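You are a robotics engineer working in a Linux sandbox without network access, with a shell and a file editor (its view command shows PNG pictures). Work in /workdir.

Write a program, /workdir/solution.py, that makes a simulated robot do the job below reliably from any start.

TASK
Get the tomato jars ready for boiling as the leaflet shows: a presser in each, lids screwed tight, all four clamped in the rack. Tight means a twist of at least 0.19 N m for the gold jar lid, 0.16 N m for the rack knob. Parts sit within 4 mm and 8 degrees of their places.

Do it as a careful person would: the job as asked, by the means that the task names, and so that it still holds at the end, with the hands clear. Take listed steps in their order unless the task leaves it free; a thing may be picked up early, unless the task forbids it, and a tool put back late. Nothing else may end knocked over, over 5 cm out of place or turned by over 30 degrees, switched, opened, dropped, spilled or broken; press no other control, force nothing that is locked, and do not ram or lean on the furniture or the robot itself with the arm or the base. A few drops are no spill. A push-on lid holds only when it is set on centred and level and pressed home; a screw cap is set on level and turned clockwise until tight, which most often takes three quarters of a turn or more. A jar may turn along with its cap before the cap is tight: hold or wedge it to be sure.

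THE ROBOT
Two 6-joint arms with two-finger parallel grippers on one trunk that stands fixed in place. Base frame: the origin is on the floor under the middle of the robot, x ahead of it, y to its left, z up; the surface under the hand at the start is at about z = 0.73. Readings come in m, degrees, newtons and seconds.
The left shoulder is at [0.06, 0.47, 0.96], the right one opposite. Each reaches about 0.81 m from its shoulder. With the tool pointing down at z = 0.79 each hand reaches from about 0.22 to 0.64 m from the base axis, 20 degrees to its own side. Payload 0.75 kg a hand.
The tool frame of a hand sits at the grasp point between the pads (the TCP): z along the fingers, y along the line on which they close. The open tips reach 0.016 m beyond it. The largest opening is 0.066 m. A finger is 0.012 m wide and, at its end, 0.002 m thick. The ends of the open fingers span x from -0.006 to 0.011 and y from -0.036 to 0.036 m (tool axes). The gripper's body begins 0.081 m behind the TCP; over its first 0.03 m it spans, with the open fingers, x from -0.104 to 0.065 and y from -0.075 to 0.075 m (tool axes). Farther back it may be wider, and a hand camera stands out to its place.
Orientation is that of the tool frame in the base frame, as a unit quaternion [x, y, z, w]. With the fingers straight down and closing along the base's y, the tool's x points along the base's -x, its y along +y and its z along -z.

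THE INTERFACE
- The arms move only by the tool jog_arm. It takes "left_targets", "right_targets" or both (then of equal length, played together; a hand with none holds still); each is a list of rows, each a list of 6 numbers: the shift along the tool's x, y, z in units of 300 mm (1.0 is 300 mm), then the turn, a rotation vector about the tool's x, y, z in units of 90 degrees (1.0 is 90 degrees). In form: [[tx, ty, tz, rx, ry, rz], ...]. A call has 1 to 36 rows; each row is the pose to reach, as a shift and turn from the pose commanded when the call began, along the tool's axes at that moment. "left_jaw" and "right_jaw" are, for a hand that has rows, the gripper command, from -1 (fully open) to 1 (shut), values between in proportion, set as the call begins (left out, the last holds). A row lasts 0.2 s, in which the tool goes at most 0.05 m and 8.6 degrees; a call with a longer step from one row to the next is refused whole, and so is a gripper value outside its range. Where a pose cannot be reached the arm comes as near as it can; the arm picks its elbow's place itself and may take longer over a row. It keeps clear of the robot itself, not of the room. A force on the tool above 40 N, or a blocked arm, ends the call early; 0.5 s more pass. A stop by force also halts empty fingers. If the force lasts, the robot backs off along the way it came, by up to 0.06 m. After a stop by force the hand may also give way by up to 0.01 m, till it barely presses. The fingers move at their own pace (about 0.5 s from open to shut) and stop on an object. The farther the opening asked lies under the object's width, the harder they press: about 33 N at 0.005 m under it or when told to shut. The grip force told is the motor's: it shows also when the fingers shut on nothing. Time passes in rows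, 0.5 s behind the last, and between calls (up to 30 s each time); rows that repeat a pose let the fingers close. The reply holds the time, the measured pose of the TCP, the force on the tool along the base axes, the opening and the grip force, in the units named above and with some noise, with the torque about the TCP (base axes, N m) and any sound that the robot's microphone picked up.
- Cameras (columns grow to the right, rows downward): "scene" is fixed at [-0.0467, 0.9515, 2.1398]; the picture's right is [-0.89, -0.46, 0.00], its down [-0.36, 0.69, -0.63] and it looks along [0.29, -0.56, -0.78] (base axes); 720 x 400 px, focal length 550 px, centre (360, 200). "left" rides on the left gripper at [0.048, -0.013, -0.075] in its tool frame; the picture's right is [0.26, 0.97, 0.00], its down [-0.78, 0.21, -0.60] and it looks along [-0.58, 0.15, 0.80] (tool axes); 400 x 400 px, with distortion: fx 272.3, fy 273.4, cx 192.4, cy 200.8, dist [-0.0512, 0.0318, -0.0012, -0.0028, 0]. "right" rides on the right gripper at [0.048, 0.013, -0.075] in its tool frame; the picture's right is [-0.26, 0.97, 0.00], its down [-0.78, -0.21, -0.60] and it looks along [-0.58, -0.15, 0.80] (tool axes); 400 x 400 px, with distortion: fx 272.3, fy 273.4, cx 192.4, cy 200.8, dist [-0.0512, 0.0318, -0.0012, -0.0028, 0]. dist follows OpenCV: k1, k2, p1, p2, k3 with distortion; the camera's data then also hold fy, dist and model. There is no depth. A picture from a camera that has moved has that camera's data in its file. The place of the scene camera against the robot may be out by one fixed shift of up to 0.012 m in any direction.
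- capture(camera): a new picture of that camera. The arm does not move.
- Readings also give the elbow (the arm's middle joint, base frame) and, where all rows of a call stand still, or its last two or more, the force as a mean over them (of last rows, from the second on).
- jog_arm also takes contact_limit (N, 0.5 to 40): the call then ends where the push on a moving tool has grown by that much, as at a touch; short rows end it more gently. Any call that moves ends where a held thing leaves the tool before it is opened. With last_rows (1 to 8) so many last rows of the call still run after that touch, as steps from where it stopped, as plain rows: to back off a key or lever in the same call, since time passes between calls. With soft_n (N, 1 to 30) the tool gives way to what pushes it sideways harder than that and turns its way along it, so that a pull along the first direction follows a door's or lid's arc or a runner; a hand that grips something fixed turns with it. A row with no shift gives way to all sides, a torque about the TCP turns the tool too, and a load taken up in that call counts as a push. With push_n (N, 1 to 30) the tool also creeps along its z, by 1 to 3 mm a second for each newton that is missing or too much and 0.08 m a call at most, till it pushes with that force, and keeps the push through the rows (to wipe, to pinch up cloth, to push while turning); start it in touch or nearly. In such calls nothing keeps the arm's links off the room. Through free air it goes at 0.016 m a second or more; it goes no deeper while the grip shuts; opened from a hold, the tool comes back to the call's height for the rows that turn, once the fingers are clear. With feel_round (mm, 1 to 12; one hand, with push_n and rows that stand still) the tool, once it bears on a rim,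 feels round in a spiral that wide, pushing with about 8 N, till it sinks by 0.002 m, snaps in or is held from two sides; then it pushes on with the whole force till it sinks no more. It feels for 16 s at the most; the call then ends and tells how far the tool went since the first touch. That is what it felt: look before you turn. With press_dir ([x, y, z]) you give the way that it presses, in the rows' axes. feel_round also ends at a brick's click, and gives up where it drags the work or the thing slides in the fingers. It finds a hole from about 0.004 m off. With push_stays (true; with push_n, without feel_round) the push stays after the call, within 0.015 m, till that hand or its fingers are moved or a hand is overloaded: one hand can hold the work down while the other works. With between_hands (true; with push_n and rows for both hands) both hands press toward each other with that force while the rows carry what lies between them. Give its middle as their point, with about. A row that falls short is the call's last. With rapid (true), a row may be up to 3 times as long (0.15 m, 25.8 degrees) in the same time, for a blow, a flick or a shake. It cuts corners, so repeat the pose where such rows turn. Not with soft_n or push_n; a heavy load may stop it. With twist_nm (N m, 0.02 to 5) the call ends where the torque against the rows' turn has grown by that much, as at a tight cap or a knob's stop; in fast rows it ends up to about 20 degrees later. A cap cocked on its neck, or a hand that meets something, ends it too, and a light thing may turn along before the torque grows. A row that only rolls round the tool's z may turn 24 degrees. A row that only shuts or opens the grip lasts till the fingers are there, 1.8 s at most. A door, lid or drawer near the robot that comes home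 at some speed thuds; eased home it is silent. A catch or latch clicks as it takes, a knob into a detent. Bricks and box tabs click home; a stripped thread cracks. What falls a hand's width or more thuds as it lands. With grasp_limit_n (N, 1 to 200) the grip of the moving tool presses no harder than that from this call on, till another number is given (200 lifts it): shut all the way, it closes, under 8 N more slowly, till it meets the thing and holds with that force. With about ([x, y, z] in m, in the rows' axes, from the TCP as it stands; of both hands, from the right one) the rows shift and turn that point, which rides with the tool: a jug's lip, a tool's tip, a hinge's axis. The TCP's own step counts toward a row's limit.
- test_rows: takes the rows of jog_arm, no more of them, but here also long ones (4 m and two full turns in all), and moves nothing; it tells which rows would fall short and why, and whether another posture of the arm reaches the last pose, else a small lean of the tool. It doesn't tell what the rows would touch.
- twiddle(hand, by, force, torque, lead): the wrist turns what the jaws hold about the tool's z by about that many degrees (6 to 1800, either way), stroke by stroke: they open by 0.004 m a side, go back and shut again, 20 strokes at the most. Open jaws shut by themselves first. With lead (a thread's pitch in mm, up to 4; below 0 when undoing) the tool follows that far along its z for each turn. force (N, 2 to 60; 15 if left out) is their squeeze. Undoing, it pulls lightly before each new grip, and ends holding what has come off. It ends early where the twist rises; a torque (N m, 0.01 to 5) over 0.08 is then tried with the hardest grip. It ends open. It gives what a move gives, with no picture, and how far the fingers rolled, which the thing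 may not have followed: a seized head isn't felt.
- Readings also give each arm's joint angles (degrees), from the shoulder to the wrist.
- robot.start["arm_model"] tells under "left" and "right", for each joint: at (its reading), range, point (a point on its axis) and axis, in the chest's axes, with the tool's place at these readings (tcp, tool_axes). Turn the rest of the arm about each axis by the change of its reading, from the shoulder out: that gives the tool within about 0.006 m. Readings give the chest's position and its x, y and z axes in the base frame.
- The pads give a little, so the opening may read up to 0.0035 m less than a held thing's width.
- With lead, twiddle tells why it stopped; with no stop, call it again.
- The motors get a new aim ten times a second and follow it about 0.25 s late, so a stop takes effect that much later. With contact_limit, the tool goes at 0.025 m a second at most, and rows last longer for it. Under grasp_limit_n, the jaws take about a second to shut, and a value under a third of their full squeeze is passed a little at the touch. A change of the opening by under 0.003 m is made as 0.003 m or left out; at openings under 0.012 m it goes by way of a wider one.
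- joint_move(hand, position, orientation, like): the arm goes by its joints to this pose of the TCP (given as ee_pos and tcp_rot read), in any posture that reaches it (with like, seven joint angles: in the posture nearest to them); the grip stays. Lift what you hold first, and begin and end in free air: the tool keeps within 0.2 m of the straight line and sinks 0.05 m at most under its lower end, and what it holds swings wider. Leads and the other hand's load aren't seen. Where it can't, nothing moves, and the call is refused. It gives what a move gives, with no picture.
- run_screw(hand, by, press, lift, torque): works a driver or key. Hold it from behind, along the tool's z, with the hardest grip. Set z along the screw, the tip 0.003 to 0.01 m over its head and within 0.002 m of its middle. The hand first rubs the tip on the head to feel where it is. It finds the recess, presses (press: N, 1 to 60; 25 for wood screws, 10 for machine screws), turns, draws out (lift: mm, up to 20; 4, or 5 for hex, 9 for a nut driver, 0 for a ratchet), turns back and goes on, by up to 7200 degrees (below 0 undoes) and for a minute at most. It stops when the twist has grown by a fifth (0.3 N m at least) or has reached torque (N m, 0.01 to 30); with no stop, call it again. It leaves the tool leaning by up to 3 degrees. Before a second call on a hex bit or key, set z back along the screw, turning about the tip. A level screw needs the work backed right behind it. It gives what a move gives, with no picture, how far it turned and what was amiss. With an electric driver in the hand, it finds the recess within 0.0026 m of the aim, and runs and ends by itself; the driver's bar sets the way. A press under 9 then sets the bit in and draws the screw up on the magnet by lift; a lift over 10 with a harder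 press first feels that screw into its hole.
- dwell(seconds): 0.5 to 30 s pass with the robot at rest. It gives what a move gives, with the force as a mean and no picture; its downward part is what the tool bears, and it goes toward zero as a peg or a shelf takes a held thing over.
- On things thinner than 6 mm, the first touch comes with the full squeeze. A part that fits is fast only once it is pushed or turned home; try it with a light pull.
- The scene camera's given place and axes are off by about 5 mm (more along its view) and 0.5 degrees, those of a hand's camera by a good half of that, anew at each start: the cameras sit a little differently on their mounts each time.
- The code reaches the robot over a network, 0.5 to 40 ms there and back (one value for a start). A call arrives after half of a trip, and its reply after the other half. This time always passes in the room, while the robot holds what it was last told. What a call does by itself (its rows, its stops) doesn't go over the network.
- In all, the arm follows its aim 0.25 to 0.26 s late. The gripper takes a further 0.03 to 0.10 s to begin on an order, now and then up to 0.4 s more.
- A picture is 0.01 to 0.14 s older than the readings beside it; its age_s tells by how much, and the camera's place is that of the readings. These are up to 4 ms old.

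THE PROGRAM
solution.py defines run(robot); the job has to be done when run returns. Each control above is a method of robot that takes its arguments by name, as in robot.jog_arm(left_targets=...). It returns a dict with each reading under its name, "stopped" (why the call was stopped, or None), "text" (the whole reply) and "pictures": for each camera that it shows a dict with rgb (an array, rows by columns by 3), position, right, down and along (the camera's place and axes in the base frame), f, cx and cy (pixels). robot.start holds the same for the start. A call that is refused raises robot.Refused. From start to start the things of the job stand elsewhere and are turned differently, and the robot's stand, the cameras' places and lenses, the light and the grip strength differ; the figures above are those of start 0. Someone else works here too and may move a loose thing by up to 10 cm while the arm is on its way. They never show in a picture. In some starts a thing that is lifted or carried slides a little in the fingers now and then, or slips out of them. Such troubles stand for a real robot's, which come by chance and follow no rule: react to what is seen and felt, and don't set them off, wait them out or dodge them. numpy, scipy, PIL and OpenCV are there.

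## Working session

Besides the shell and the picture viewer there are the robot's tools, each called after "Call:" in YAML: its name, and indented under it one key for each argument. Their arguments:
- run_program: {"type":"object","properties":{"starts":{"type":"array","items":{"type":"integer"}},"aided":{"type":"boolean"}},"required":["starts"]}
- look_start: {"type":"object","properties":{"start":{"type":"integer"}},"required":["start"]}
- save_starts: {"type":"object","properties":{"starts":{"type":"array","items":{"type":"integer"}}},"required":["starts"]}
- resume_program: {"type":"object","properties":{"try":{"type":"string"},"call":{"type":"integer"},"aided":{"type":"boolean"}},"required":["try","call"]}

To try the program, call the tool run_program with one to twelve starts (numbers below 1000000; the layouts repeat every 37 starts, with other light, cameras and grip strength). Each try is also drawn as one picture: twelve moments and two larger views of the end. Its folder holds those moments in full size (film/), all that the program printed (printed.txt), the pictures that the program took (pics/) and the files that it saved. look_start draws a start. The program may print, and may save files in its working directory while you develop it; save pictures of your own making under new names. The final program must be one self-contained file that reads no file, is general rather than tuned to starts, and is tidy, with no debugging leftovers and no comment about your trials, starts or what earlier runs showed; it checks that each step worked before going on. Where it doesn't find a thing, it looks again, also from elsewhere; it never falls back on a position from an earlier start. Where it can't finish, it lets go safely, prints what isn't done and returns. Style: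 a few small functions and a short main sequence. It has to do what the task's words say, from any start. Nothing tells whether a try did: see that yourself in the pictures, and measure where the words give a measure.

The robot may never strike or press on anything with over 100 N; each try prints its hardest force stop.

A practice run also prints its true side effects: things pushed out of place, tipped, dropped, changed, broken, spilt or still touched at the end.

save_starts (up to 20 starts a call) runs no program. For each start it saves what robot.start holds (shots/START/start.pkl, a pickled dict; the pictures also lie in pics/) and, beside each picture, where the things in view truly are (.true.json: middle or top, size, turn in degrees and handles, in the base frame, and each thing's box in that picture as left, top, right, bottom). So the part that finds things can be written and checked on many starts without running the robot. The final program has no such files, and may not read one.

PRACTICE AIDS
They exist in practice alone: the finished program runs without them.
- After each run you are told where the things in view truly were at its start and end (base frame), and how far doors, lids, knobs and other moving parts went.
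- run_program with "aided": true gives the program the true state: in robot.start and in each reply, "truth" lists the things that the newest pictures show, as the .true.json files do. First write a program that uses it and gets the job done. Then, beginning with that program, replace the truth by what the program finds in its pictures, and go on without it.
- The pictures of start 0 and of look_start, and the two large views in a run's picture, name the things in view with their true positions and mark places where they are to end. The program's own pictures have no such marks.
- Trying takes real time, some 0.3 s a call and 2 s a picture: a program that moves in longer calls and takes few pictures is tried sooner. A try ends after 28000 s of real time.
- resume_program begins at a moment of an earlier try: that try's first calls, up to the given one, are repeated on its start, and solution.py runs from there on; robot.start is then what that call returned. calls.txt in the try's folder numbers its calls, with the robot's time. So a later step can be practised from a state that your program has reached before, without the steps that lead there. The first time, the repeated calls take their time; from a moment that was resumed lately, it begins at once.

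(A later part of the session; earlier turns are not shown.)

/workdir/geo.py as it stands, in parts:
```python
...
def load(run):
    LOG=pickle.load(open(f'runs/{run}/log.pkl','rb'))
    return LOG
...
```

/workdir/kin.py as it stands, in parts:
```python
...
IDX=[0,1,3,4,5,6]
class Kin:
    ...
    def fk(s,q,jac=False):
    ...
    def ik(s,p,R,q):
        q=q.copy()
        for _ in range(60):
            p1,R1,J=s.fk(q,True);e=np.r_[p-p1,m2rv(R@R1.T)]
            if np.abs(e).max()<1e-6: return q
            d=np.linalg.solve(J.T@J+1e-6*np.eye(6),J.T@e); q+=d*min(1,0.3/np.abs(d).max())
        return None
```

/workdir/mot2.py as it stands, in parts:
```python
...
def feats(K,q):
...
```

```bash
cd /workdir; cat rackfit.py; cat fing.py; cat err2.py; ls runs; cat mont.py
```

```text
from geo import *
from scipy.optimize import least_squares
from scipy import ndimage as ndi
from scipy.spatial import cKDTree
def Rz(d): return Rot.from_euler('z',d,degrees=True).as_matrix()
G=np.array([(i,j,0) for i in range(-5,6) for j in range(-5,6) if 0<i*i+j*j<=29])*0.016
ZR=0.735
def dots(cam,c,half=0.15,res=0.0005):
    im=cam.rect(c,ZR,half,res).astype(np.float32).mean(2)
    l=np.log(im+10)
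    s=0.0014/res
    xx=ndi.gaussian_filter(l,s,order=(2,0));yy=ndi.gaussian_filter(l,s,order=(0,2));xy=ndi.gaussian_filter(l,s,order=(1,1))
    e=((xx+yy)/2-np.sqrt(((xx-yy)/2)**2+xy**2))*s*s
    lap=xx+yy
    m=(e==ndi.maximum_filter(e,9))&(e>0.025)
    out=[]
    for i,j in zip(*np.nonzero(m)):
        if not(3<i<len(e)-4 and 3<j<len(e)-4): continue
        w=lap[i-2:i+3,j-2:j+3];a,b=np.unravel_index(np.argmax(w[1:-1,1:-1]),(3,3));i+=a-1;j+=b-1
        di=0.5*(lap[i-1,j]-lap[i+1,j])/(lap[i-1,j]-2*lap[i,j]+lap[i+1,j]);dj=0.5*(lap[i,j-1]-lap[i,j+1])/(lap[i,j-1]-2*lap[i,j]+lap[i,j+1])
        if max(abs(di),abs(dj))>1: continue
        out.append([c[0]+half-(i+di)*res,c[1]+half-(j+dj)*res,ZR])
    return np.array(out)
def moved(cam,x,piv):
    k=cam.copy();D=Rot.from_rotvec(x[3:]).as_matrix();k.R=D@cam.R;k.p=piv+D@(cam.p-piv)+x[:3];return k
def fit(cam,c,yaw,search=True):
    c=np.array([c[0],c[1],ZR]);M=G@Rz(yaw).T+c
    D=dots(cam,c)
    if len(D)<10: return None
    uv=cam.proj(D)
    cands=[]
    tree=cKDTree(M[:,:2])
    if search:
        for a in np.arange(-6,6.1,2):
            for dx in np.arange(-0.04,0.04,0.002):
                for dy in np.arange(-0.03,0.03,0.002):
                    Q=(D-c)@Rz(a).T+c+[dx,dy,0]
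                    d,_=tree.query(Q[:,:2]);cands.append((np.exp(-(d/0.003)**2).sum(),a,dx,dy))
        cands.sort(reverse=True)
        sel=[]
        for k in cands:
            if all(np.hypot(k[2]-s[2],k[3]-s[3])>0.008 for s in sel): sel.append(k)
            if len(sel)>7: break
    else: sel=[(0,0,0,0)]
    best=None
    for _,a,dx,dy in sel:
        x=np.array([dx,dy,0,0,0,np.radians(a)])
        for tol in (0.004,0.004,0.003,0.002,0.001,0.0007):
            d,j=tree.query(moved(cam,x,c).onz(uv,ZR)[:,:2]);ok=d<tol
            if ok.sum()<8: break
            r=least_squares(lambda x:(moved(cam,x,c).proj(M[j[ok]])-uv[ok]).ravel(),x,loss='soft_l1',f_scale=0.3,x_scale=[.01]*3+[.03]*3);x=r.x
        else:
            if best is None or ok.sum()>best[0]: best=(ok.sum(),np.std(r.fun),moved(cam,x,c))
    return best
if __name__=='__main__':
    import sys
    out={}
    for run in sys.argv[1:]:
        LOG=load(run);res=[]
        for i,r in enumerate(LOG):
            if not r['pictures']: continue
            n,pic=list(r['pictures'].items())[0]
            if n=='scene': continue
            prev=[q for q in LOG[:i] if n+'_ee_pos' in q][-1]
            t=[t for t in r['truth'] if t['name']=='boiling rack']
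            if not t: continue
            t=t[0]
            cam=Cam(pic);b=fit(cam,t['centre'],t['yaw'])
            if b is None: print('fail');continue
            b=fit(b[2],t['centre'],t['yaw'],False)
            if b is None: print('fail');continue
            k=b[2];E=k.R@cam.R.T;p=np.array(prev[n+'_ee_pos']);tp=k.p+E@(p-cam.p)
            Rt=Rot.from_quat(prev[n+'_tcp_rot']).as_matrix()
            rv=Rot.from_matrix(E).as_rotvec(degrees=True)
            print(i,n,b[0],'%.2f'%b[1],'rot',np.round(rv,2),'tool',np.round(Rt.T@rv,2),'tcp',np.round((tp-p)*1000,1),prev[n+'_joint angles'])
            res.append(dict(i=i,n=n,cnt=b[0],p=k.p,R=k.R,cp=cam.p,cR=cam.R,prev={a:v for a,v in prev.items() if a!='pictures'},rack=t))
        pickle.dump(res,open(f'runs/{run}/fits.pkl','wb'))
from geo import *
from kin import *
from scipy.optimize import least_squares
np.set_printoptions(precision=2,suppress=True,linewidth=220)
def edges(rgb,uv,nrm,reach):
    s=np.arange(-reach-2,reach+2.01,0.5)
    P=(uv[:,None]+s[:,None]*nrm[:,None]).astype(np.float32)
    im=cv2.GaussianBlur(rgb.astype(np.float32),(0,0),0.7)
    prof=cv2.remap(im,P[...,0],P[...,1],cv2.INTER_CUBIC,borderMode=cv2.BORDER_REPLICATE).mean(2)
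    g=prof[:,2:]-prof[:,:-2];s=s[1:-1]
    k=np.argmax((g/(prof[:,:-2].min(1,keepdims=True)*0+1))[:,1:-1],1)+1;i=np.arange(len(k))
    a,b,c=g[i,k-1],g[i,k],g[i,k+1]
    off=s[k]+0.25*(a-c)/np.minimum(a-2*b+c,-1e-6)
    return uv+off[:,None]*nrm,b
MOUNT={('005_start7','right'):[1.06,2.29,-0.44,-0.03,-0.06,-0.02],('005_start7','left'):[1.64,1.07,0.75,-0.24,-0.03,-0.02],
('005_start9','right'):[2.07,0.9,2.6,-0.01,-0.35,-0.03],('005_start9','left'):[-0.4,1.33,5.32,-0.23,-0.22,-0.01],
('005_start0','right'):[-0.23,-0.54,2.99,0.02,-0.3,0.03],('005_start0','left'):[0.7,0.94,1.43,-0.66,-0.44,0],
('005_start3','right'):[-2.09,1.22,2.31,-0.27,-0.02,0],('005_start3','left'):[6.14,-2.28,-3.11,-0.23,-0.08,0.03]}
# geometry in mm: three edges, each two points
G0=np.array([[6,2,16],[15.5,13,-14], [-6,0,16],[-15.5,3,-14], [6,0,16],[-6,0,16]],float)
def lines(G,gap,sg):
    P=G.copy()*1e-3;P[:,1]=(P[:,1]+gap/2)*sg
    t=np.linspace(0.12,1,14)[:,None];t2=np.linspace(.2,.8,6)[:,None]
    return [P[0]+(P[1]-P[0])*t,P[2]+(P[3]-P[2])*t,P[4]+(P[5]-P[4])*t2],np.array([0,(gap/2+0.008)*sg,-0.005])
views=[]
for ki,(run,n) in enumerate(MOUNT):
    LOG=load(run);cnt=0
    for i,r in enumerate(LOG):
        if n in r['pictures']:
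            prev=LOG[i-1];gap=prev[n+'_finger_gap'];cnt+=1
            if gap<0.03 or cnt>14: continue
            c=Cam(r['pictures'][n]);p=np.array(prev[n+'_ee_pos']);R=Rot.from_quat(prev[n+'_tcp_rot']).as_matrix()
            views.append([ki,n,gap,c,R.T@(c.p-p),R.T@c.R])
NOM={n:(np.mean([v[4] for v in views if v[1]==n],0),Rot.from_matrix([v[5] for v in views if v[1]==n]).mean().as_matrix()) for n in('left','right')}
print(NOM)
M0=np.array(list(MOUNT.values()))
def cam(v,m):
    c=v[3].copy();c.p=NOM[v[1]][0]+m[:3]*1e-3;c.R=rv2m(np.radians(m[3:]))@NOM[v[1]][1];return c
x=np.r_[G0.ravel(),M0.ravel()]
for reach in(10,6,3,2):
    G=x[:18].reshape(6,3);M=x[18:].reshape(-1,6);obs=[]
    for v in views:
        c=cam(v,M[v[0]]);U=[];N=[];W=[]
        for sg in(1,-1):
            L,mid=lines(G,v[2],sg)
            for l in L:
                uv=c.proj(l);d=np.gradient(uv,axis=0);nr=d[:,::-1]*[1,-1];nr/=np.linalg.norm(nr,axis=1)[:,None]
                nr*=np.sign(((uv-c.proj(mid))*nr).sum(1))[:,None]
                e,w=edges(c.rgb,uv,nr,reach);U.append(e);N.append(nr);W.append((w>10)&(uv>3).all(1)&(uv<396).all(1))
        obs.append([np.concatenate(a) for a in(U,N,W)])
    def res(x,full=True):
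        G=x[:18].reshape(6,3);M=x[18:].reshape(-1,6);o=[]
        for v,(U,N,W) in zip(views,obs):
            c=cam(v,M[v[0]]);P=np.concatenate(lines(G,v[2],1)[0]+lines(G,v[2],-1)[0])
            o.append((((c.proj(P)-U)*N).sum(1)*W))
        if not full: return o
        return np.concatenate(o+[((M-M0)/[.3,.3,.5,.03,.03,.03]*0.5).ravel(),((G-G0)*0.02).ravel()])
    x=least_squares(res,x,loss='soft_l1',f_scale=0.3,max_nfev=8).x
    print(reach,np.median(np.abs(np.concatenate(res(x,False)))))
print(x[:18].reshape(6,3));print(x[18:].reshape(-1,6)-M0)
ims=[]
for v in views[::9]:
    c=cam(v,x[18:].reshape(-1,6)[v[0]]);im=cv2.resize(c.rgb,None,fx=2,fy=2)
    for u in c.proj(np.concatenate(lines(x[:18].reshape(6,3),v[2],1)[0]+lines(x[:18].reshape(6,3),v[2],-1)[0])): cv2.circle(im,tuple(np.int32(np.round(u*2+.5))),1,(255,0,0),-1)
    ims.append(im[150:600])
show(ims[:8],cols=2)
from mot2 import *
import copy
def data(run,st,n):
    S=pickle.load(open(f'shots/{st}/start.pkl','rb'));F=pickle.load(open(f'runs/{run}/fits.pkl','rb'))
    K=Kin(S,n);D=[]
    for f in F:
        if f['n']!=n or f['cnt']<44: continue
        q=np.radians(np.array(f['prev'][n+'_joint angles'])[IDX])
        p=np.array(f['prev'][n+'_ee_pos']);R=Rot.from_quat(f['prev'][n+'_tcp_rot']).as_matrix()
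        q=K.ik(p,R,q);J=K.fk(q,True)[2]
        E=f['R']@f['cR'].T;tp=f['p']+E@(p-f['cp'])
        if np.linalg.norm(tp-p)>0.014: continue
        tau=J.T@np.r_[f['prev'][n+'_ft_force'],f['prev'][n+'_torque']]
        D.append((q,p,R,f['cp'],f['cR'],f['p'],f['R'],J,tau,feats(K,q)))
    return K,D,np.r_[F[0]['rack']['centre'][:2],0.735]
names=['dq']*6+['mt']*3+['mr']*3+['bxy']*2+['bz']+['btilt']*2+['byaw']+['flex']*3+['len']*3+['play']*2+['scale']
def run(K,D,c,free):
    sig=np.array([1.5,.5,.5,4,1.5,4]+[3]*3+[.3]*3+[2,2]+[2]+[.5,.5]+[.5]+[2]*3+[2]*3+[.2]*2+[.005])
    on=np.array([n in free for n in names])
    def res(y,use=False):
        x=np.zeros(len(names));x[on]=y;out=[]
        for q,p,R,cp,cR,tp,tR,J,tau,fe in D:
            dq=x[:6].copy();dq[1]+=x[18]*(fe[1,1]+.4);dq[2]+=x[19]*(fe[2,1]+.28);dq[4]+=x[20]*fe[4,2]
            dq[1]+=x[24]*np.tanh(tau[1]-0.7);dq[2]+=x[25]*np.tanh(tau[2])
            p1,R1=K.fk(q+np.radians(dq))
            w=p1-0.2*R1[:,2];sh=K.pt[1];Rr=rv2m(K.ax[0]*(q[0]-K.q0[0]))@rv2m(K.ax[1]*(q[1]-K.q0[1]));el=sh+Rr@(K.pt[2]-sh)
            p1=p1+(x[21]*(el-sh)/.3+x[22]*(w-el)/.3+x[23]*R1[:,2])*1e-3
            Rm=R1@rv2m(np.radians(x[9:12]))@R.T;Rb=rv2m(np.radians(x[15:18]))
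            cpp=p1+R1@(R.T@(cp-p)+x[6:9]*1e-3); cRR=Rm@cR
            tcp=c+Rb@(p1-c)+x[12:15]*1e-3
            cpp=c+Rb@(cpp-c)+x[12:15]*1e-3;cRR=Rb@cRR
            E=tR@cRR.T
            out.append(np.r_[(c+(tp-c)*(1+x[26])+E@(tcp-cpp)-tcp)*1000,np.degrees(m2rv(E))])
        out=np.array(out)
        if use: return out,x
        return np.r_[(out/[.25,.25,.25,.04,.04,.03]).ravel(),y/sig[on]]
    r=least_squares(res,np.zeros(on.sum()),x_scale=sig[on],method='lm');o,x=res(r.x,True)
    return 2*r.cost,o.std(0),x
base=['dq','mt','mr','bxy','bz','byaw']
for rn,st in(('005_start7',7),('005_start9',9),('005_start0',0),('005_start3',3)):
    for n in('right','left'):
        K,D,c=data(rn,st,n);print(rn,n,len(D))
        for extra in([],['btilt'],['flex'],['len'],['play'],['scale'],['btilt','flex','len','play','scale']):
            cost,sd,x=run(K,D,c,base+extra)
            print('   ',extra,'%.0f'%cost,sd,'bz %.1f'%x[14],[x[np.array([k==e for k in names])]*(1000 if e=='scale' else 1) for e in extra], x[:12] if len(extra)!=1 else '')
003_start0
004_start0
004_start10
004_start3
005_start0
005_start3
005_start7
005_start9
006_start7
import sys,cv2,numpy as np
def mont(files,out,cols=3,scale=1.0,rot=False):
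    ims=[]
    for f in files:
        im=cv2.imread(f) if isinstance(f,str) else f
        if rot: im=im[::-1,::-1].copy()
        if scale!=1: im=cv2.resize(im,None,fx=scale,fy=scale,interpolation=cv2.INTER_CUBIC)
        if isinstance(f,str): cv2.putText(im,f[-28:],(2,12),0,0.4,(0,255,255),1)
        ims.append(im)
    h=max(i.shape[0] for i in ims);w=max(i.shape[1] for i in ims)
    rows=(len(ims)+cols-1)//cols
    M=np.zeros((rows*h,cols*w,3),np.uint8)
    for k,i in enumerate(ims):
        M[k//cols*h:k//cols*h+i.shape[0],k%cols*w:k%cols*w+i.shape[1]]=i
    cv2.imwrite(out,M)
if __name__=='__main__':
    mont(sys.argv[4:],sys.argv[1],int(sys.argv[2]),float(sys.argv[3]))
```

```bash
cd /workdir; cat mot2.py; cat mot3.py; python mont.py v/a.png 2 1 shots/0/pics/000_scene.png shots/5/pics/000_scene.png shots/9/pics/000_scene.png shots/12/pics/000_scene.png; ls shots/0 shots/0/pics; ls runs/003_start0 runs/003_start0/pics | head -80
```

```text
from geo import *
from kin import *
from scipy.optimize import least_squares
np.set_printoptions(precision=2,suppress=True,linewidth=220)
DOWN=np.diag([-1.,1,-1])
def feats(K,q):
    p,R,J=K.fk(q,True)
    # lever arms (dz/dq) of elbow, wrist, tcp, and a point along tool x
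    out=np.zeros((6,4))
    A=J[3:].T
    w=p-0.2*R[:,2]
    sh=K.pt[1]
    # elbow
    Rr=rv2m(K.ax[0]*(q[0]-K.q0[0]))@rv2m(K.ax[1]*(q[1]-K.q0[1]));el=sh+Rr@(K.pt[2]-sh)
    P=[sh,sh,el,w,w,w]
    for j in range(1,6):
        out[j,0]=np.cross(A[j],el-P[j])[2] if j<2 else 0
        out[j,1]=np.cross(A[j],w-P[j])[2] if j<3 else 0
        out[j,2]=np.cross(A[j],R[:,2])[2]*0.2
        out[j,3]=np.cross(A[j],R[:,0])[2]*0.2
    return out
if __name__=='__main__':
  for run,st in(('005_start7',7),('005_start9',9),('005_start0',0),('005_start3',3)):
    S=pickle.load(open(f'shots/{st}/start.pkl','rb'));LOG=load(run)
    for n in('right','left'):
        K=Kin(S,n);D=[]
        p0=np.array(S[n+'_ee_pos'])
        for r in LOG:
            if 'cmd' not in r or r['cmd'][0]!=n: continue
            q=np.radians(np.array(r[n+'_joint angles'])[IDX])
            p=np.array(r[n+'_ee_pos']);R=Rot.from_quat(r[n+'_tcp_rot']).as_matrix()
            q=K.ik(p,R,q); qc=K.ik(r['cmd'][1],r['cmd'][2],q);J=K.fk(qc,True)[2]
            D.append((q,qc,np.linalg.inv(J),r['cmd'][1],feats(K,q),J))
        Q=np.array([d[0] for d in D]);QC=np.array([d[1] for d in D]);JI=np.array([d[2] for d in D]);CP=np.array([d[3] for d in D]);FE=np.array([d[4] for d in D]);JJ=np.array([d[5] for d in D])
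        def pred(x):
            tw=np.c_[x[:3]*1e-3+np.cross(np.radians(x[3:6]),CP-p0),np.tile(np.radians(x[3:6]),(len(CP),1))]
            qc=QC+np.einsum('nij,nj->ni',JI,tw)
            f=np.radians(x[6:12]);g=x[12:]
            Gm=np.array([[0,0,0,0],[g[0],g[1],g[2],0],[0,g[3],g[4],0],[0,0,g[5],g[6]],[0,0,g[7],g[8]],[0,0,0,g[9]]])
            c=qc-np.radians((FE*Gm).sum(2))
            return np.clip(Q[:-1],c[1:]-f,c[1:]+f)
        small=np.abs(np.diff(QC,axis=0)).max(1)<np.radians(12)
        def res(x): return np.r_[np.degrees(pred(x)-Q[1:])[small].ravel(),x[12:]*0.003]
        r=least_squares(res,np.r_[np.zeros(6),[.3]*6,np.zeros(10)],loss='soft_l1',f_scale=0.05)
        e=pred(r.x)-Q[1:];ep=np.einsum('nij,nj->ni',JJ[1:],e)
        print(run,n,'init',r.x[:6],'f',r.x[6:12],'g',r.x[12:]);print('    res small',np.degrees(e[small]).std(0),ep[small,:3].std(0)*1000,'big',np.degrees(e[~small]).std(0),ep[~small,:3].std(0)*1000)
from mot2 import *
sets=[]
for run,st in(('005_start7',7),('005_start9',9),('005_start0',0),('005_start3',3)):
    S=pickle.load(open(f'shots/{st}/start.pkl','rb'));LOG=load(run)
    for n in('right','left'):
        K=Kin(S,n);D=[]
        for r in LOG:
            if 'cmd' not in r or r['cmd'][0]!=n: continue
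            q=np.radians(np.array(r[n+'_joint angles'])[IDX])
            p=np.array(r[n+'_ee_pos']);R=Rot.from_quat(r[n+'_tcp_rot']).as_matrix()
            q=K.ik(p,R,q); qc=K.ik(r['cmd'][1],r['cmd'][2],q);J=K.fk(qc,True)[2]
            D.append((q,qc,np.linalg.inv(J),feats(K,q),J))
        sets.append([np.array([d[k] for d in D]) for k in range(5)]+[run,n,K])
def pred(x,k):
    Q,QC,JI,FE,JJ=sets[k][:5];y=x[14+4*k:18+4*k]
    qc=QC+JI[:,:,:3]@(y[:3]*1e-3)
    f=np.radians(x[:6])*(1+y[3]);g=x[6:14]
    Gm=np.array([[0,0,0,0],[g[0],g[1],g[2],0],[0,g[3],g[4],0],[0,0,g[5],0],[0,0,g[6],g[7]],[0,0,0,0]])
    c=qc-np.radians((FE*Gm).sum(2))
    return np.clip(Q[:-1],c[1:]-f,c[1:]+f)
def res(x):
    o=[]
    for k,s in enumerate(sets):
        small=np.abs(np.diff(s[1],axis=0)).max(1)<np.radians(8)
        o.append(np.degrees(pred(x,k)-s[0][1:])[small].ravel()); o.append([x[17+4*k]*.5])
    return np.concatenate(o+[x[6:14]*.01])
r=least_squares(res,np.r_[[.3]*6,np.zeros(8),np.tile([0,0,10,0],8)],loss='soft_l1',f_scale=0.05)
print(r.x[:6],r.x[6:14]);print(r.x[14:].reshape(-1,4))
for k,s in enumerate(sets):
    small=np.abs(np.diff(s[1],axis=0)).max(1)<np.radians(8)
    e=pred(r.x,k)-s[0][1:];ep=np.einsum('nij,nj->ni',s[4][1:],e)
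    print(s[5:7],np.degrees(e[small]).mean(0),np.degrees(e[small]).std(0),ep[small,:3].std(0)*1000,'big',ep[~small,:3].std(0)*1000)
print(feats(sets[0][7],sets[0][7].q0))
shots/0:
pics
start.pkl

shots/0/pics:
000_left.json
000_left.png
000_left.true.json
000_right.json
000_right.png
000_right.true.json
000_scene.json
000_scene.png
000_scene.true.json
runs/003_start0:
calls.txt
film
film.png
log.pkl
pics
printed.txt
solution.py

runs/003_start0/pics:
000_left.json
000_left.png
000_right.json
000_right.png
000_scene.json
000_scene.png
005_right.json
005_right.png
007_right.json
007_right.png
009_right.json
009_right.png
011_right.json
011_right.png
014_right.json
014_right.png
016_right.json
016_right.png
018_right.json
018_right.png
021_right.json
021_right.png
023_right.json
023_right.png
025_right.json
025_right.png
028_left.json
028_left.png
030_left.json
030_left.png
032_left.json
032_left.png
034_left.json
034_left.png
```

View /workdir/v/a.png

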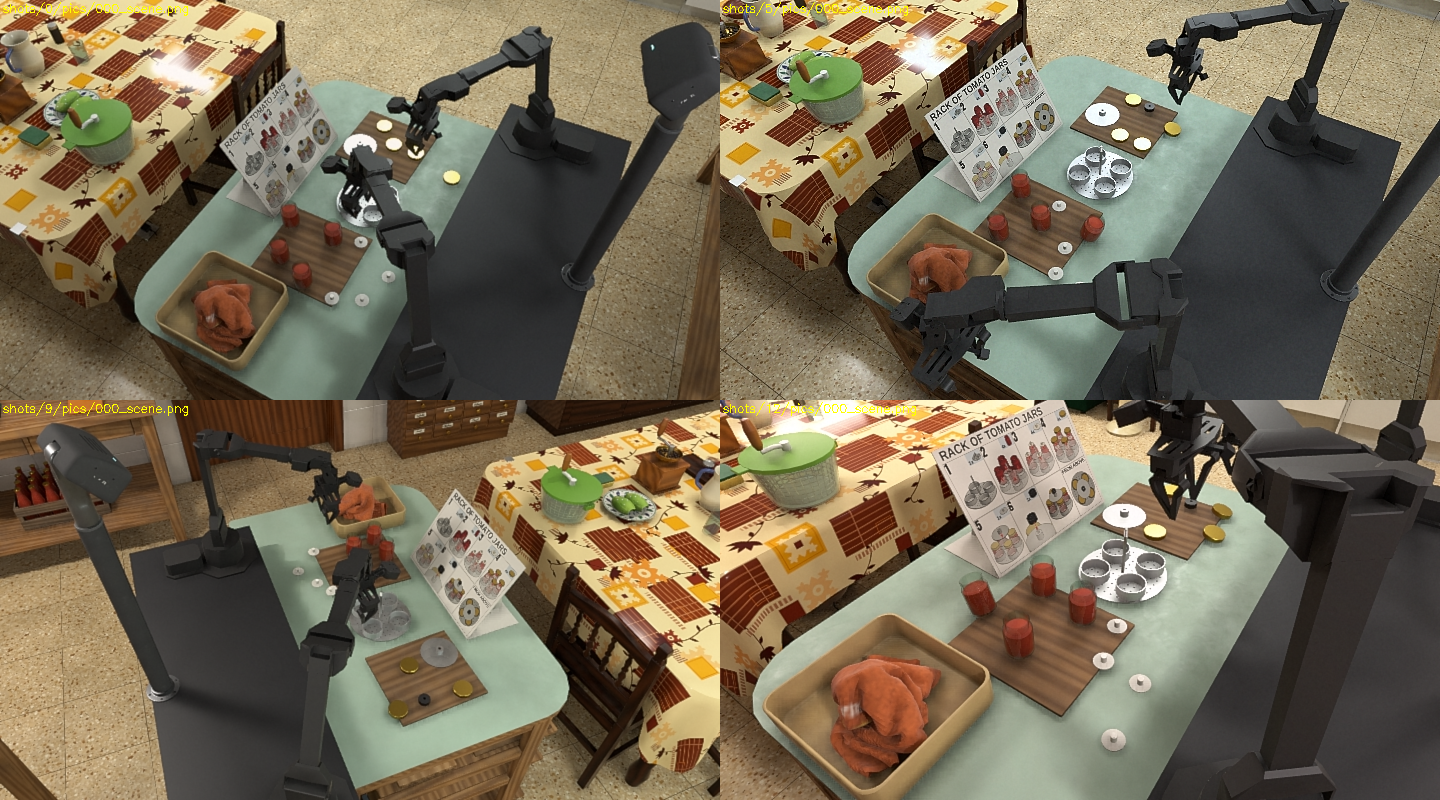

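```bash
cd /workdir; cat > t5.py <<'EOF'
from mot2 import *
LOG=load('005_start7')
r=[r for r in LOG if 'cmd' in r][3]
print({k:v for k,v in r.items() if k not in('truth','pictures')})
r=[r for r in LOG if r['pictures']][3]
print({k:v for k,v in list(r['pictures'].values())[0].items() if k!='rgb'})
for run,st in(('005_start7',7),('005_start9',9),('005_start0',0),('005_start3',3)):
    S=pickle.load(open(f'shots/{st}/start.pkl','rb'));LOG=load(run)
    for n in('right','left'):
        K=Kin(S,n);D=[]
        for r in LOG:
            if 'cmd' not in r or r['cmd'][0]!=n: continue
            q=np.radians(np.array(r[n+'_joint angles'])[IDX])
            p=np.array(r[n+'_ee_pos']);R=Rot.from_quat(r[n+'_tcp_rot']).as_matrix()
            q=K.ik(p,R,q); qc=K.ik(r['cmd'][1]+[.0017,0,.0085],r['cmd'][2],q);J=K.fk(q,True)[2]
            tau=J.T@np.r_[r[n+'_ft_force'],r[n+'_torque']]
            tau2=J.T@np.r_[r.get(n+'_mean force',r[n+'_ft_force']),r[n+'_torque']]
            D.append((np.degrees(qc-q),tau,tau2,feats(K,q)))
        E,T,T2,F=[np.array([d[k] for d in D]) for k in range(4)]
        out=[]
        for j in range(6):
            A=np.c_[T2[:,j],np.ones(len(E))]
            if j in(1,2): A=np.c_[A,F[:,j,1]]
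            x=np.linalg.lstsq(A,E[:,j],rcond=None)[0]
            out.append('%s sd %.3f'%(np.round(x,2),np.std(A@x-E[:,j])))
        print(run,n,' | '.join(out)); print('     tau lo',np.percentile(T2,10,axis=0),'hi',np.percentile(T2,90,axis=0))
EOF
python t5.py
```

```text
{'stopped': None, 'text': "time: 21.1\nleft_ee_pos: [0.2488, 0.347, 1.006]\nleft_tcp_rot: [0.002, 1.0, 0.002, -0.003]\nleft_ft_force: [5.6, -5.0, 1.8]\nleft_mean force: [5.21, -5.21, 2.13]\nleft_torque: [-0.03, -0.14, 0.13]\nleft_finger_gap: 0.0659\nleft_grip_force: 0.0\nleft_joint angles: [33.0, -24.1, 0.0, 124.2, 0.1, 80.4, 32.7]\nleft_elbow: [0.0028, 0.507, 1.258]\nright_ee_pos: [0.3899, -0.0834, 0.9754]\nright_tcp_rot: [-0.405, 0.909, -0.052, -0.089]\nright_ft_force: [15.7, 19.3, 4.7]\nright_mean force: [16.83, 18.77, 4.39]\nright_torque: [-0.14, 0.06, 0.11]\nright_finger_gap: 0.0659\nright_grip_force: 0.1\nright_joint angles: [49.9, 44.1, 0.0, 38.8, -1.0, 108.9, 1.5]\nright_elbow: [0.2219, -0.278, 1.134]\nright joints allow a turn about the tool's z of: [170.0, -170.0]\nchest position: [0.0, -0.0001, 0.9599]\nchest axes: [[1.0, 0.0, 0.0], [0.0, 1.0, 0.0], [0.0, 0.0, 1.0]]", 'time': 21.1, 'left_ee_pos': [0.2488, 0.347, 1.006], 'left_tcp_rot': [0.002, 1.0, 0.002, -0.003], 'left_ft_force': [5.6, -5.0, 1.8], 'left_mean force': [5.21, -5.21, 2.13], 'left_torque': [-0.03, -0.14, 0.13], 'left_finger_gap': 0.0659, 'left_grip_force': 0.0, 'left_joint angles': [33.0, -24.1, 0.0, 124.2, 0.1, 80.4, 32.7], 'left_elbow': [0.0028, 0.507, 1.258], 'right_ee_pos': [0.3899, -0.0834, 0.9754], 'right_tcp_rot': [-0.405, 0.909, -0.052, -0.089], 'right_ft_force': [15.7, 19.3, 4.7], 'right_mean force': [16.83, 18.77, 4.39], 'right_torque': [-0.14, 0.06, 0.11], 'right_finger_gap': 0.0659, 'right_grip_force': 0.1, 'right_joint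 angles': [49.9, 44.1, 0.0, 38.8, -1.0, 108.9, 1.5], 'right_elbow': [0.2219, -0.278, 1.134], "right joints allow a turn about the tool's z of": [170.0, -170.0], 'chest position': [0.0, -0.0001, 0.9599], 'chest axes': [[1.0, 0.0, 0.0], [0.0, 1.0, 0.0], [0.0, 0.0, 1.0]], 'cmd': ('right', array([ 0.39, -0.08,  0.99]), array([[-0.66, -0.74, -0.09],
       [-0.73,  0.67, -0.14],
       [ 0.17, -0.02, -0.99]]))}
{'position': array([ 0.25, -0.18,  1.07]), 'right': array([ 0.25,  0.97, -0.02]), 'down': array([ 0.79, -0.19,  0.59]), 'along': array([ 0.57, -0.16, -0.81]), 'f': 272.3, 'cx': 192.4, 'cy': 200.8, 'fy': 273.4, 'dist': array([-0.05,  0.03, -0.  , -0.  ,  0.  ]), 'model': 'radial', 'age_s': 0.021}
005_start7 right [-0.38 -0.14] sd 0.221 | [0.1  0.17 2.74] sd 0.570 | [-0.15 -2.32 -6.11] sd 0.310 | [ 0.08 -0.06] sd 0.170 | [ 0.02 -0.08] sd 0.279 | [-2.87  0.07] sd 0.237
     tau lo [-0.57 -1.07 -3.47 -0.24 -2.23 -0.11] hi [0.48 1.9  4.03 0.33 2.75 0.11]
005_start7 left [-0.2  -0.23] sd 0.250 | [ 0.17 -1.48 -0.55] sd 0.666 | [-0.09 -2.88 -8.03] sd 0.817 | [0.1  0.02] sd 0.128 | [-0.   -0.21] sd 0.491 | [-3.07  0.1 ] sd 0.207
     tau lo [-0.48 -1.22 -3.99 -0.14 -2.99 -0.13] hi [0.43 2.28 4.36 0.2  3.4  0.13]
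005_start9 right [-0.16 -0.08] sd 0.259 | [ 0.25 -2.16 -1.4 ] sd 0.618 | [-0.12  2.91  9.56] sd 0.669 | [ 0.38 -0.16] sd 0.237 | [ 0.04 -0.64] sd 0.452 | [-2.46  0.28] sd 0.271
     tau lo [-0.53 -1.21 -4.71 -0.2  -3.9  -0.11] hi [0.73 2.38 4.83 0.14 3.79 0.09]
005_start9 left [-0.15 -0.04] sd 0.278 | [ 0.28 -1.23  0.12] sd 0.484 | [-0.1  -1.73 -2.83] sd 0.471 | [-0.01 -0.01] sd 0.187 | [0.   0.25] sd 0.297 | [-2.73 -0.05] sd 0.219
     tau lo [-0.64 -1.23 -4.13 -0.28 -3.37 -0.14] hi [0.51 2.14 4.74 0.26 3.82 0.15]
005_start0 right [-0.38 -0.24] sd 0.219 | [ 0.35 -1.1   0.28] sd 0.474 | [-0.15 -2.18 -6.3 ] sd 0.204 | [ 0.12 -0.09] sd 0.159 | [ 0.04 -0.12] sd 0.202 | [-2.87  0.16] sd 0.192
     tau lo [-0.91 -0.91 -3.59 -0.21 -2.3  -0.13] hi [0.62 1.63 4.37 0.33 3.02 0.14]
005_start0 left [-0.46 -0.15] sd 0.164 | [ 0.09 -2.15 -1.57] sd 0.632 | [ -0.1   -7.2  -23.55] sd 0.415 | [0.28 0.02] sd 0.152 | [-0.01 -0.31] sd 0.331 | [-2.76  0.06] sd 0.166
     tau lo [-0.44 -1.27 -3.81 -0.13 -2.94 -0.1 ] hi [0.46 2.52 4.63 0.15 3.93 0.1 ]
005_start3 right [-0.15 -0.25] sd 0.187 | [ 0.31 -2.75 -2.85] sd 0.479 | [-0.12 -0.4   1.06] sd 0.318 | [-0.29 -0.02] sd 0.218 | [ 0.03 -0.04] sd 0.264 | [-3.57  0.11] sd 0.207
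     tau lo [-0.92 -0.82 -3.98 -0.16 -2.89 -0.12] hi [0.66 2.59 5.21 0.33 4.21 0.12]
005_start3 left [-0.25 -0.13] sd 0.175 | [ 0.2  -2.08 -2.62] sd 0.511 | [-0.13  1.07  6.71] sd 0.241 | [ 0.07 -0.09] sd 0.139 | [0.02 0.27] sd 0.210 | [-2.81 -0.03] sd 0.158
     tau lo [-0.76 -0.83 -3.51 -0.2  -2.56 -0.1 ] hi [0.53 1.89 4.42 0.21 3.3  0.11]
```

```bash
cd /workdir; cat > t6.py <<'EOF'
import pickle,json,numpy as np
np.set_printoptions(precision=3,suppress=True,linewidth=200)
S=pickle.load(open('shots/0/start.pkl','rb'));print(S['arm_model']['right']); print({k:repr(list(v)) if hasattr(v,'__len__') and not isinstance(v,str) else v for k,v in S['pictures']['right'].items() if k in('position','right')})
for s in range(27):
    T={}
    for c in('scene','left','right'):
        j=json.load(open(f'shots/{s}/pics/000_{c}.true.json'))
        j=j if isinstance(j,list) else j.get('things',j)
        for t in j: T[(t['name'],tuple(np.round(t['centre'],3)))]=t
    T=list(T.values())
    rack=[t for t in T if t['name']=='boiling rack']
    if not rack: print(s,'no rack');continue
    rack=rack[0]
    loose=[(np.array(t['centre'][:2]),max(t['size'][:2])/2,t['name']) for t in T if t['name'] in('small tomato jar','jar presser','gold jar lid','clamp plate','rack knob')]
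    boards=[t for t in T if 'board' in t['name']]
    best=None
    for x in np.arange(0.24,0.5,0.005):
        for y in np.arange(-0.15,0.15,0.005):
            c=np.array([x,y])
            cl=min(np.linalg.norm(c-p)-r-0.102 for p,r,n in loose)
            cb=min(np.linalg.norm(np.maximum(np.abs(c-b['centre'][:2])-np.array(b['size'][:2])/2,0))-0.102 for b in boards)
            if cl<0.025 or cb<0.008: continue
            cups=c+np.array([[1,1],[1,-1],[-1,1],[-1,-1]])*0.046
            dr=np.linalg.norm(cups-[0.06,-0.47],axis=1).max();dl=np.linalg.norm(cups-[0.06,0.47],axis=1).max()
            cost=max(dr-0.585,0)*3+max(dl-0.59,0)+0.05*np.linalg.norm(c-rack['centre'][:2])
            if best is None or cost<best[0]: best=(cost,c,dr,dl,cl,cb)
    print(s,len(loose),'rack',np.array(rack['centre'][:2]),'spot',best[1],'dr %.3f dl %.3f cl %.3f cb %.3f'%best[2:], 'board x0 %.3f'%(boards[0]['centre'][0]-boards[0]['size'][0]/2),[b['yaw'] for b in boards])
EOF
python t6.py
```

```text
{'at': [51.76, 16.26, 0.01, 82.72, 0.09, 82.4, 51.4], 'range': [[-175.0, 175.0], [-104.0, 70.0], [0.0, 0.0], [2.0, 178.0], [-175.0, 175.0], [-105.0, 126.0], [-175.0, 175.0]], 'point': [[0.06, -0.47, -0.048], [0.06, -0.47, 0.0], [0.06, -0.47, 0.0], [0.1474, -0.3591, 0.2713], [0.2697, -0.204, 0.2401], [0.3308, -0.1264, 0.2245], [0.3291, -0.1283, 0.1198]], 'axis': [[0.0, 0.0, 1.0], [-0.7854, 0.619, 0.0], [0.0, 0.0, 0.0], [-0.7854, 0.619, 0.0], [0.6114, 0.7758, -0.1561], [-0.7852, 0.6192, 0.0016], [-0.0161, -0.0179, -0.9997]], 'slides': [False, False, False, False, False, False, False], 'tcp': [0.3276, -0.13, 0.0248], 'tool_axes': [[-0.9999, -0.005, 0.0154], [-0.0053, 0.9998, -0.0179], [-0.0153, -0.0179, -0.9997]]}
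{'position': '[np.float64(0.2808), np.float64(-0.1156), np.float64(1.0598)]', 'right': '[np.float64(0.2509), np.float64(0.9678), np.float64(-0.0208)]'}
0 14 rack [ 0.456 -0.041] spot [ 0.29  -0.005] dr 0.581 dl 0.590 cl 0.041 cb 0.022 board x0 0.385 [-90.0]
1 14 rack [ 0.517 -0.003] spot [ 0.29  -0.005] dr 0.581 dl 0.590 cl 0.103 cb 0.093 board x0 0.435 [-90.0]
2 14 rack [ 0.53  -0.045] spot [ 0.29  -0.005] dr 0.581 dl 0.590 cl 0.078 cb 0.064 board x0 0.435 [-90.0]
3 14 rack [0.462 0.016] spot [ 0.29  -0.005] dr 0.581 dl 0.590 cl 0.071 cb 0.059 board x0 0.385 [-90.0]
4 13 rack [ 0.446 -0.037] spot [ 0.275 -0.01 ] dr 0.569 dl 0.587 cl 0.028 cb 0.037 board x0 0.385 [-90.0, -90.0]
5 13 rack [ 0.51  -0.093] spot [ 0.29  -0.005] dr 0.581 dl 0.590 cl 0.044 cb 0.153 board x0 0.435 [-90.0]
6 14 rack [ 0.441 -0.101] spot [ 0.25 -0.02] dr 0.549 dl 0.586 cl 0.026 cb 0.043 board x0 0.386 [-90.0]
7 14 rack [ 0.42  -0.098] spot [ 0.25 -0.02] dr 0.549 dl 0.586 cl 0.029 cb 0.030 board x0 0.374 [-90.0]
8 13 rack [ 0.533 -0.042] spot [ 0.29  -0.005] dr 0.581 dl 0.590 cl 0.146 cb 0.131 board x0 0.437 [-94.0]
9 13 rack [0.48  0.105] spot [0.275 0.005] dr 0.583 dl 0.574 cl 0.110 cb 0.010 board x0 0.385 [-90.0, -88.0]
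10 14 rack [ 0.475 -0.041] spot [ 0.29  -0.005] dr 0.581 dl 0.590 cl 0.041 cb 0.022 board x0 0.385 [-90.0]
11 14 rack [ 0.464 -0.052] spot [ 0.29  -0.005] dr 0.581 dl 0.590 cl 0.041 cb 0.084 board x0 0.385 [-90.0]
12 14 rack [0.48  0.005] spot [ 0.29  -0.005] dr 0.581 dl 0.590 cl 0.080 cb 0.043 board x0 0.385 [-90.0]
13 14 rack [0.48  0.005] spot [ 0.29  -0.005] dr 0.581 dl 0.590 cl 0.063 cb 0.059 board x0 0.385 [-90.0]
14 14 rack [ 0.53  -0.045] spot [ 0.29  -0.005] dr 0.581 dl 0.590 cl 0.119 cb 0.064 board x0 0.435 [-90.0]
15 14 rack [0.488 0.003] spot [ 0.29  -0.005] dr 0.581 dl 0.590 cl 0.066 cb 0.059 board x0 0.385 [-90.0]
16 14 rack [ 0.527 -0.095] spot [ 0.29  -0.005] dr 0.581 dl 0.590 cl 0.060 cb 0.153 board x0 0.435 [-90.0]
17 13 rack [0.487 0.004] spot [ 0.29  -0.005] dr 0.581 dl 0.590 cl 0.049 cb 0.043 board x0 0.385 [-90.0, -90.0]
18 14 rack [ 0.48  -0.095] spot [ 0.28 -0.01] dr 0.572 dl 0.589 cl 0.026 cb 0.123 board x0 0.386 [-88.0]
19 14 rack [0.48  0.005] spot [ 0.29  -0.005] dr 0.581 dl 0.590 cl 0.060 cb 0.043 board x0 0.385 [-90.0]
20 14 rack [ 0.433 -0.091] spot [ 0.27  -0.015] dr 0.563 dl 0.589 cl 0.031 cb 0.020 board x0 0.385 [-90.0]
21 14 rack [0.491 0.015] spot [ 0.29  -0.005] dr 0.581 dl 0.590 cl 0.071 cb 0.043 board x0 0.385 [-90.0]
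22 14 rack [ 0.516 -0.097] spot [ 0.29  -0.005] dr 0.581 dl 0.590 cl 0.058 cb 0.046 board x0 0.435 [-90.0]
23 14 rack [0.542 0.004] spot [ 0.29  -0.005] dr 0.581 dl 0.590 cl 0.071 cb 0.058 board x0 0.385 [-90.0]
24 14 rack [0.468 0.007] spot [ 0.29  -0.005] dr 0.581 dl 0.590 cl 0.078 cb 0.043 board x0 0.385 [-90.0]
25 14 rack [ 0.476 -0.004] spot [ 0.29  -0.005] dr 0.581 dl 0.590 cl 0.026 cb 0.059 board x0 0.385 [-90.0]
26 14 rack [ 0.486 -0.044] spot [ 0.29  -0.005] dr 0.581 dl 0.590 cl 0.095 cb 0.084 board x0 0.385 [-90.0]
```

```bash
cd /workdir; python mont.py v/a.png 3 1.3 start0/pics/000_right.png start0/pics/000_left.png runs/003_start0/pics/011_right.png;  python mont.py v/b.png 1 2 start0/pics/000_scene.png; cat runs/006_start7/calls.txt | head -20; tail -12 runs/006_start7/printed.txt
```

```text
1 1.4 s jog_arm
2 5.1 s jog_arm
3 6.6 s jog_arm
4 6.6 s capture
5 10.4 s jog_arm
6 10.4 s capture
7 12.5 s jog_arm
8 12.6 s capture
9 15.1 s jog_arm
10 15.1 s capture
11 16.9 s jog_arm
12 19.4 s jog_arm
13 19.4 s capture
14 23.2 s jog_arm
15 23.2 s capture
16 24.9 s jog_arm
17 25.0 s capture
right_mean force: [0.34, 2.37, 4.68]
right_torque: [-0.05, -0.04, -0.06]
right_finger_gap: 0.0659
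right_grip_force: 0.1
right_joint angles: [40.6, -2.6, 0.0, 126.4, 66.2, 32.2, -90.8]
right_elbow: [0.0951, -0.4398, 1.2619]
left joints allow a turn about the tool's z of: [170.0, -170.0]
chest position: [0.0, -0.0001, 0.9599]
chest axes: [[1.0, 0.0, 0.0], [0.0, 1.0, 0.0], [0.0, 0.0, 1.0]]
False
False
False
```

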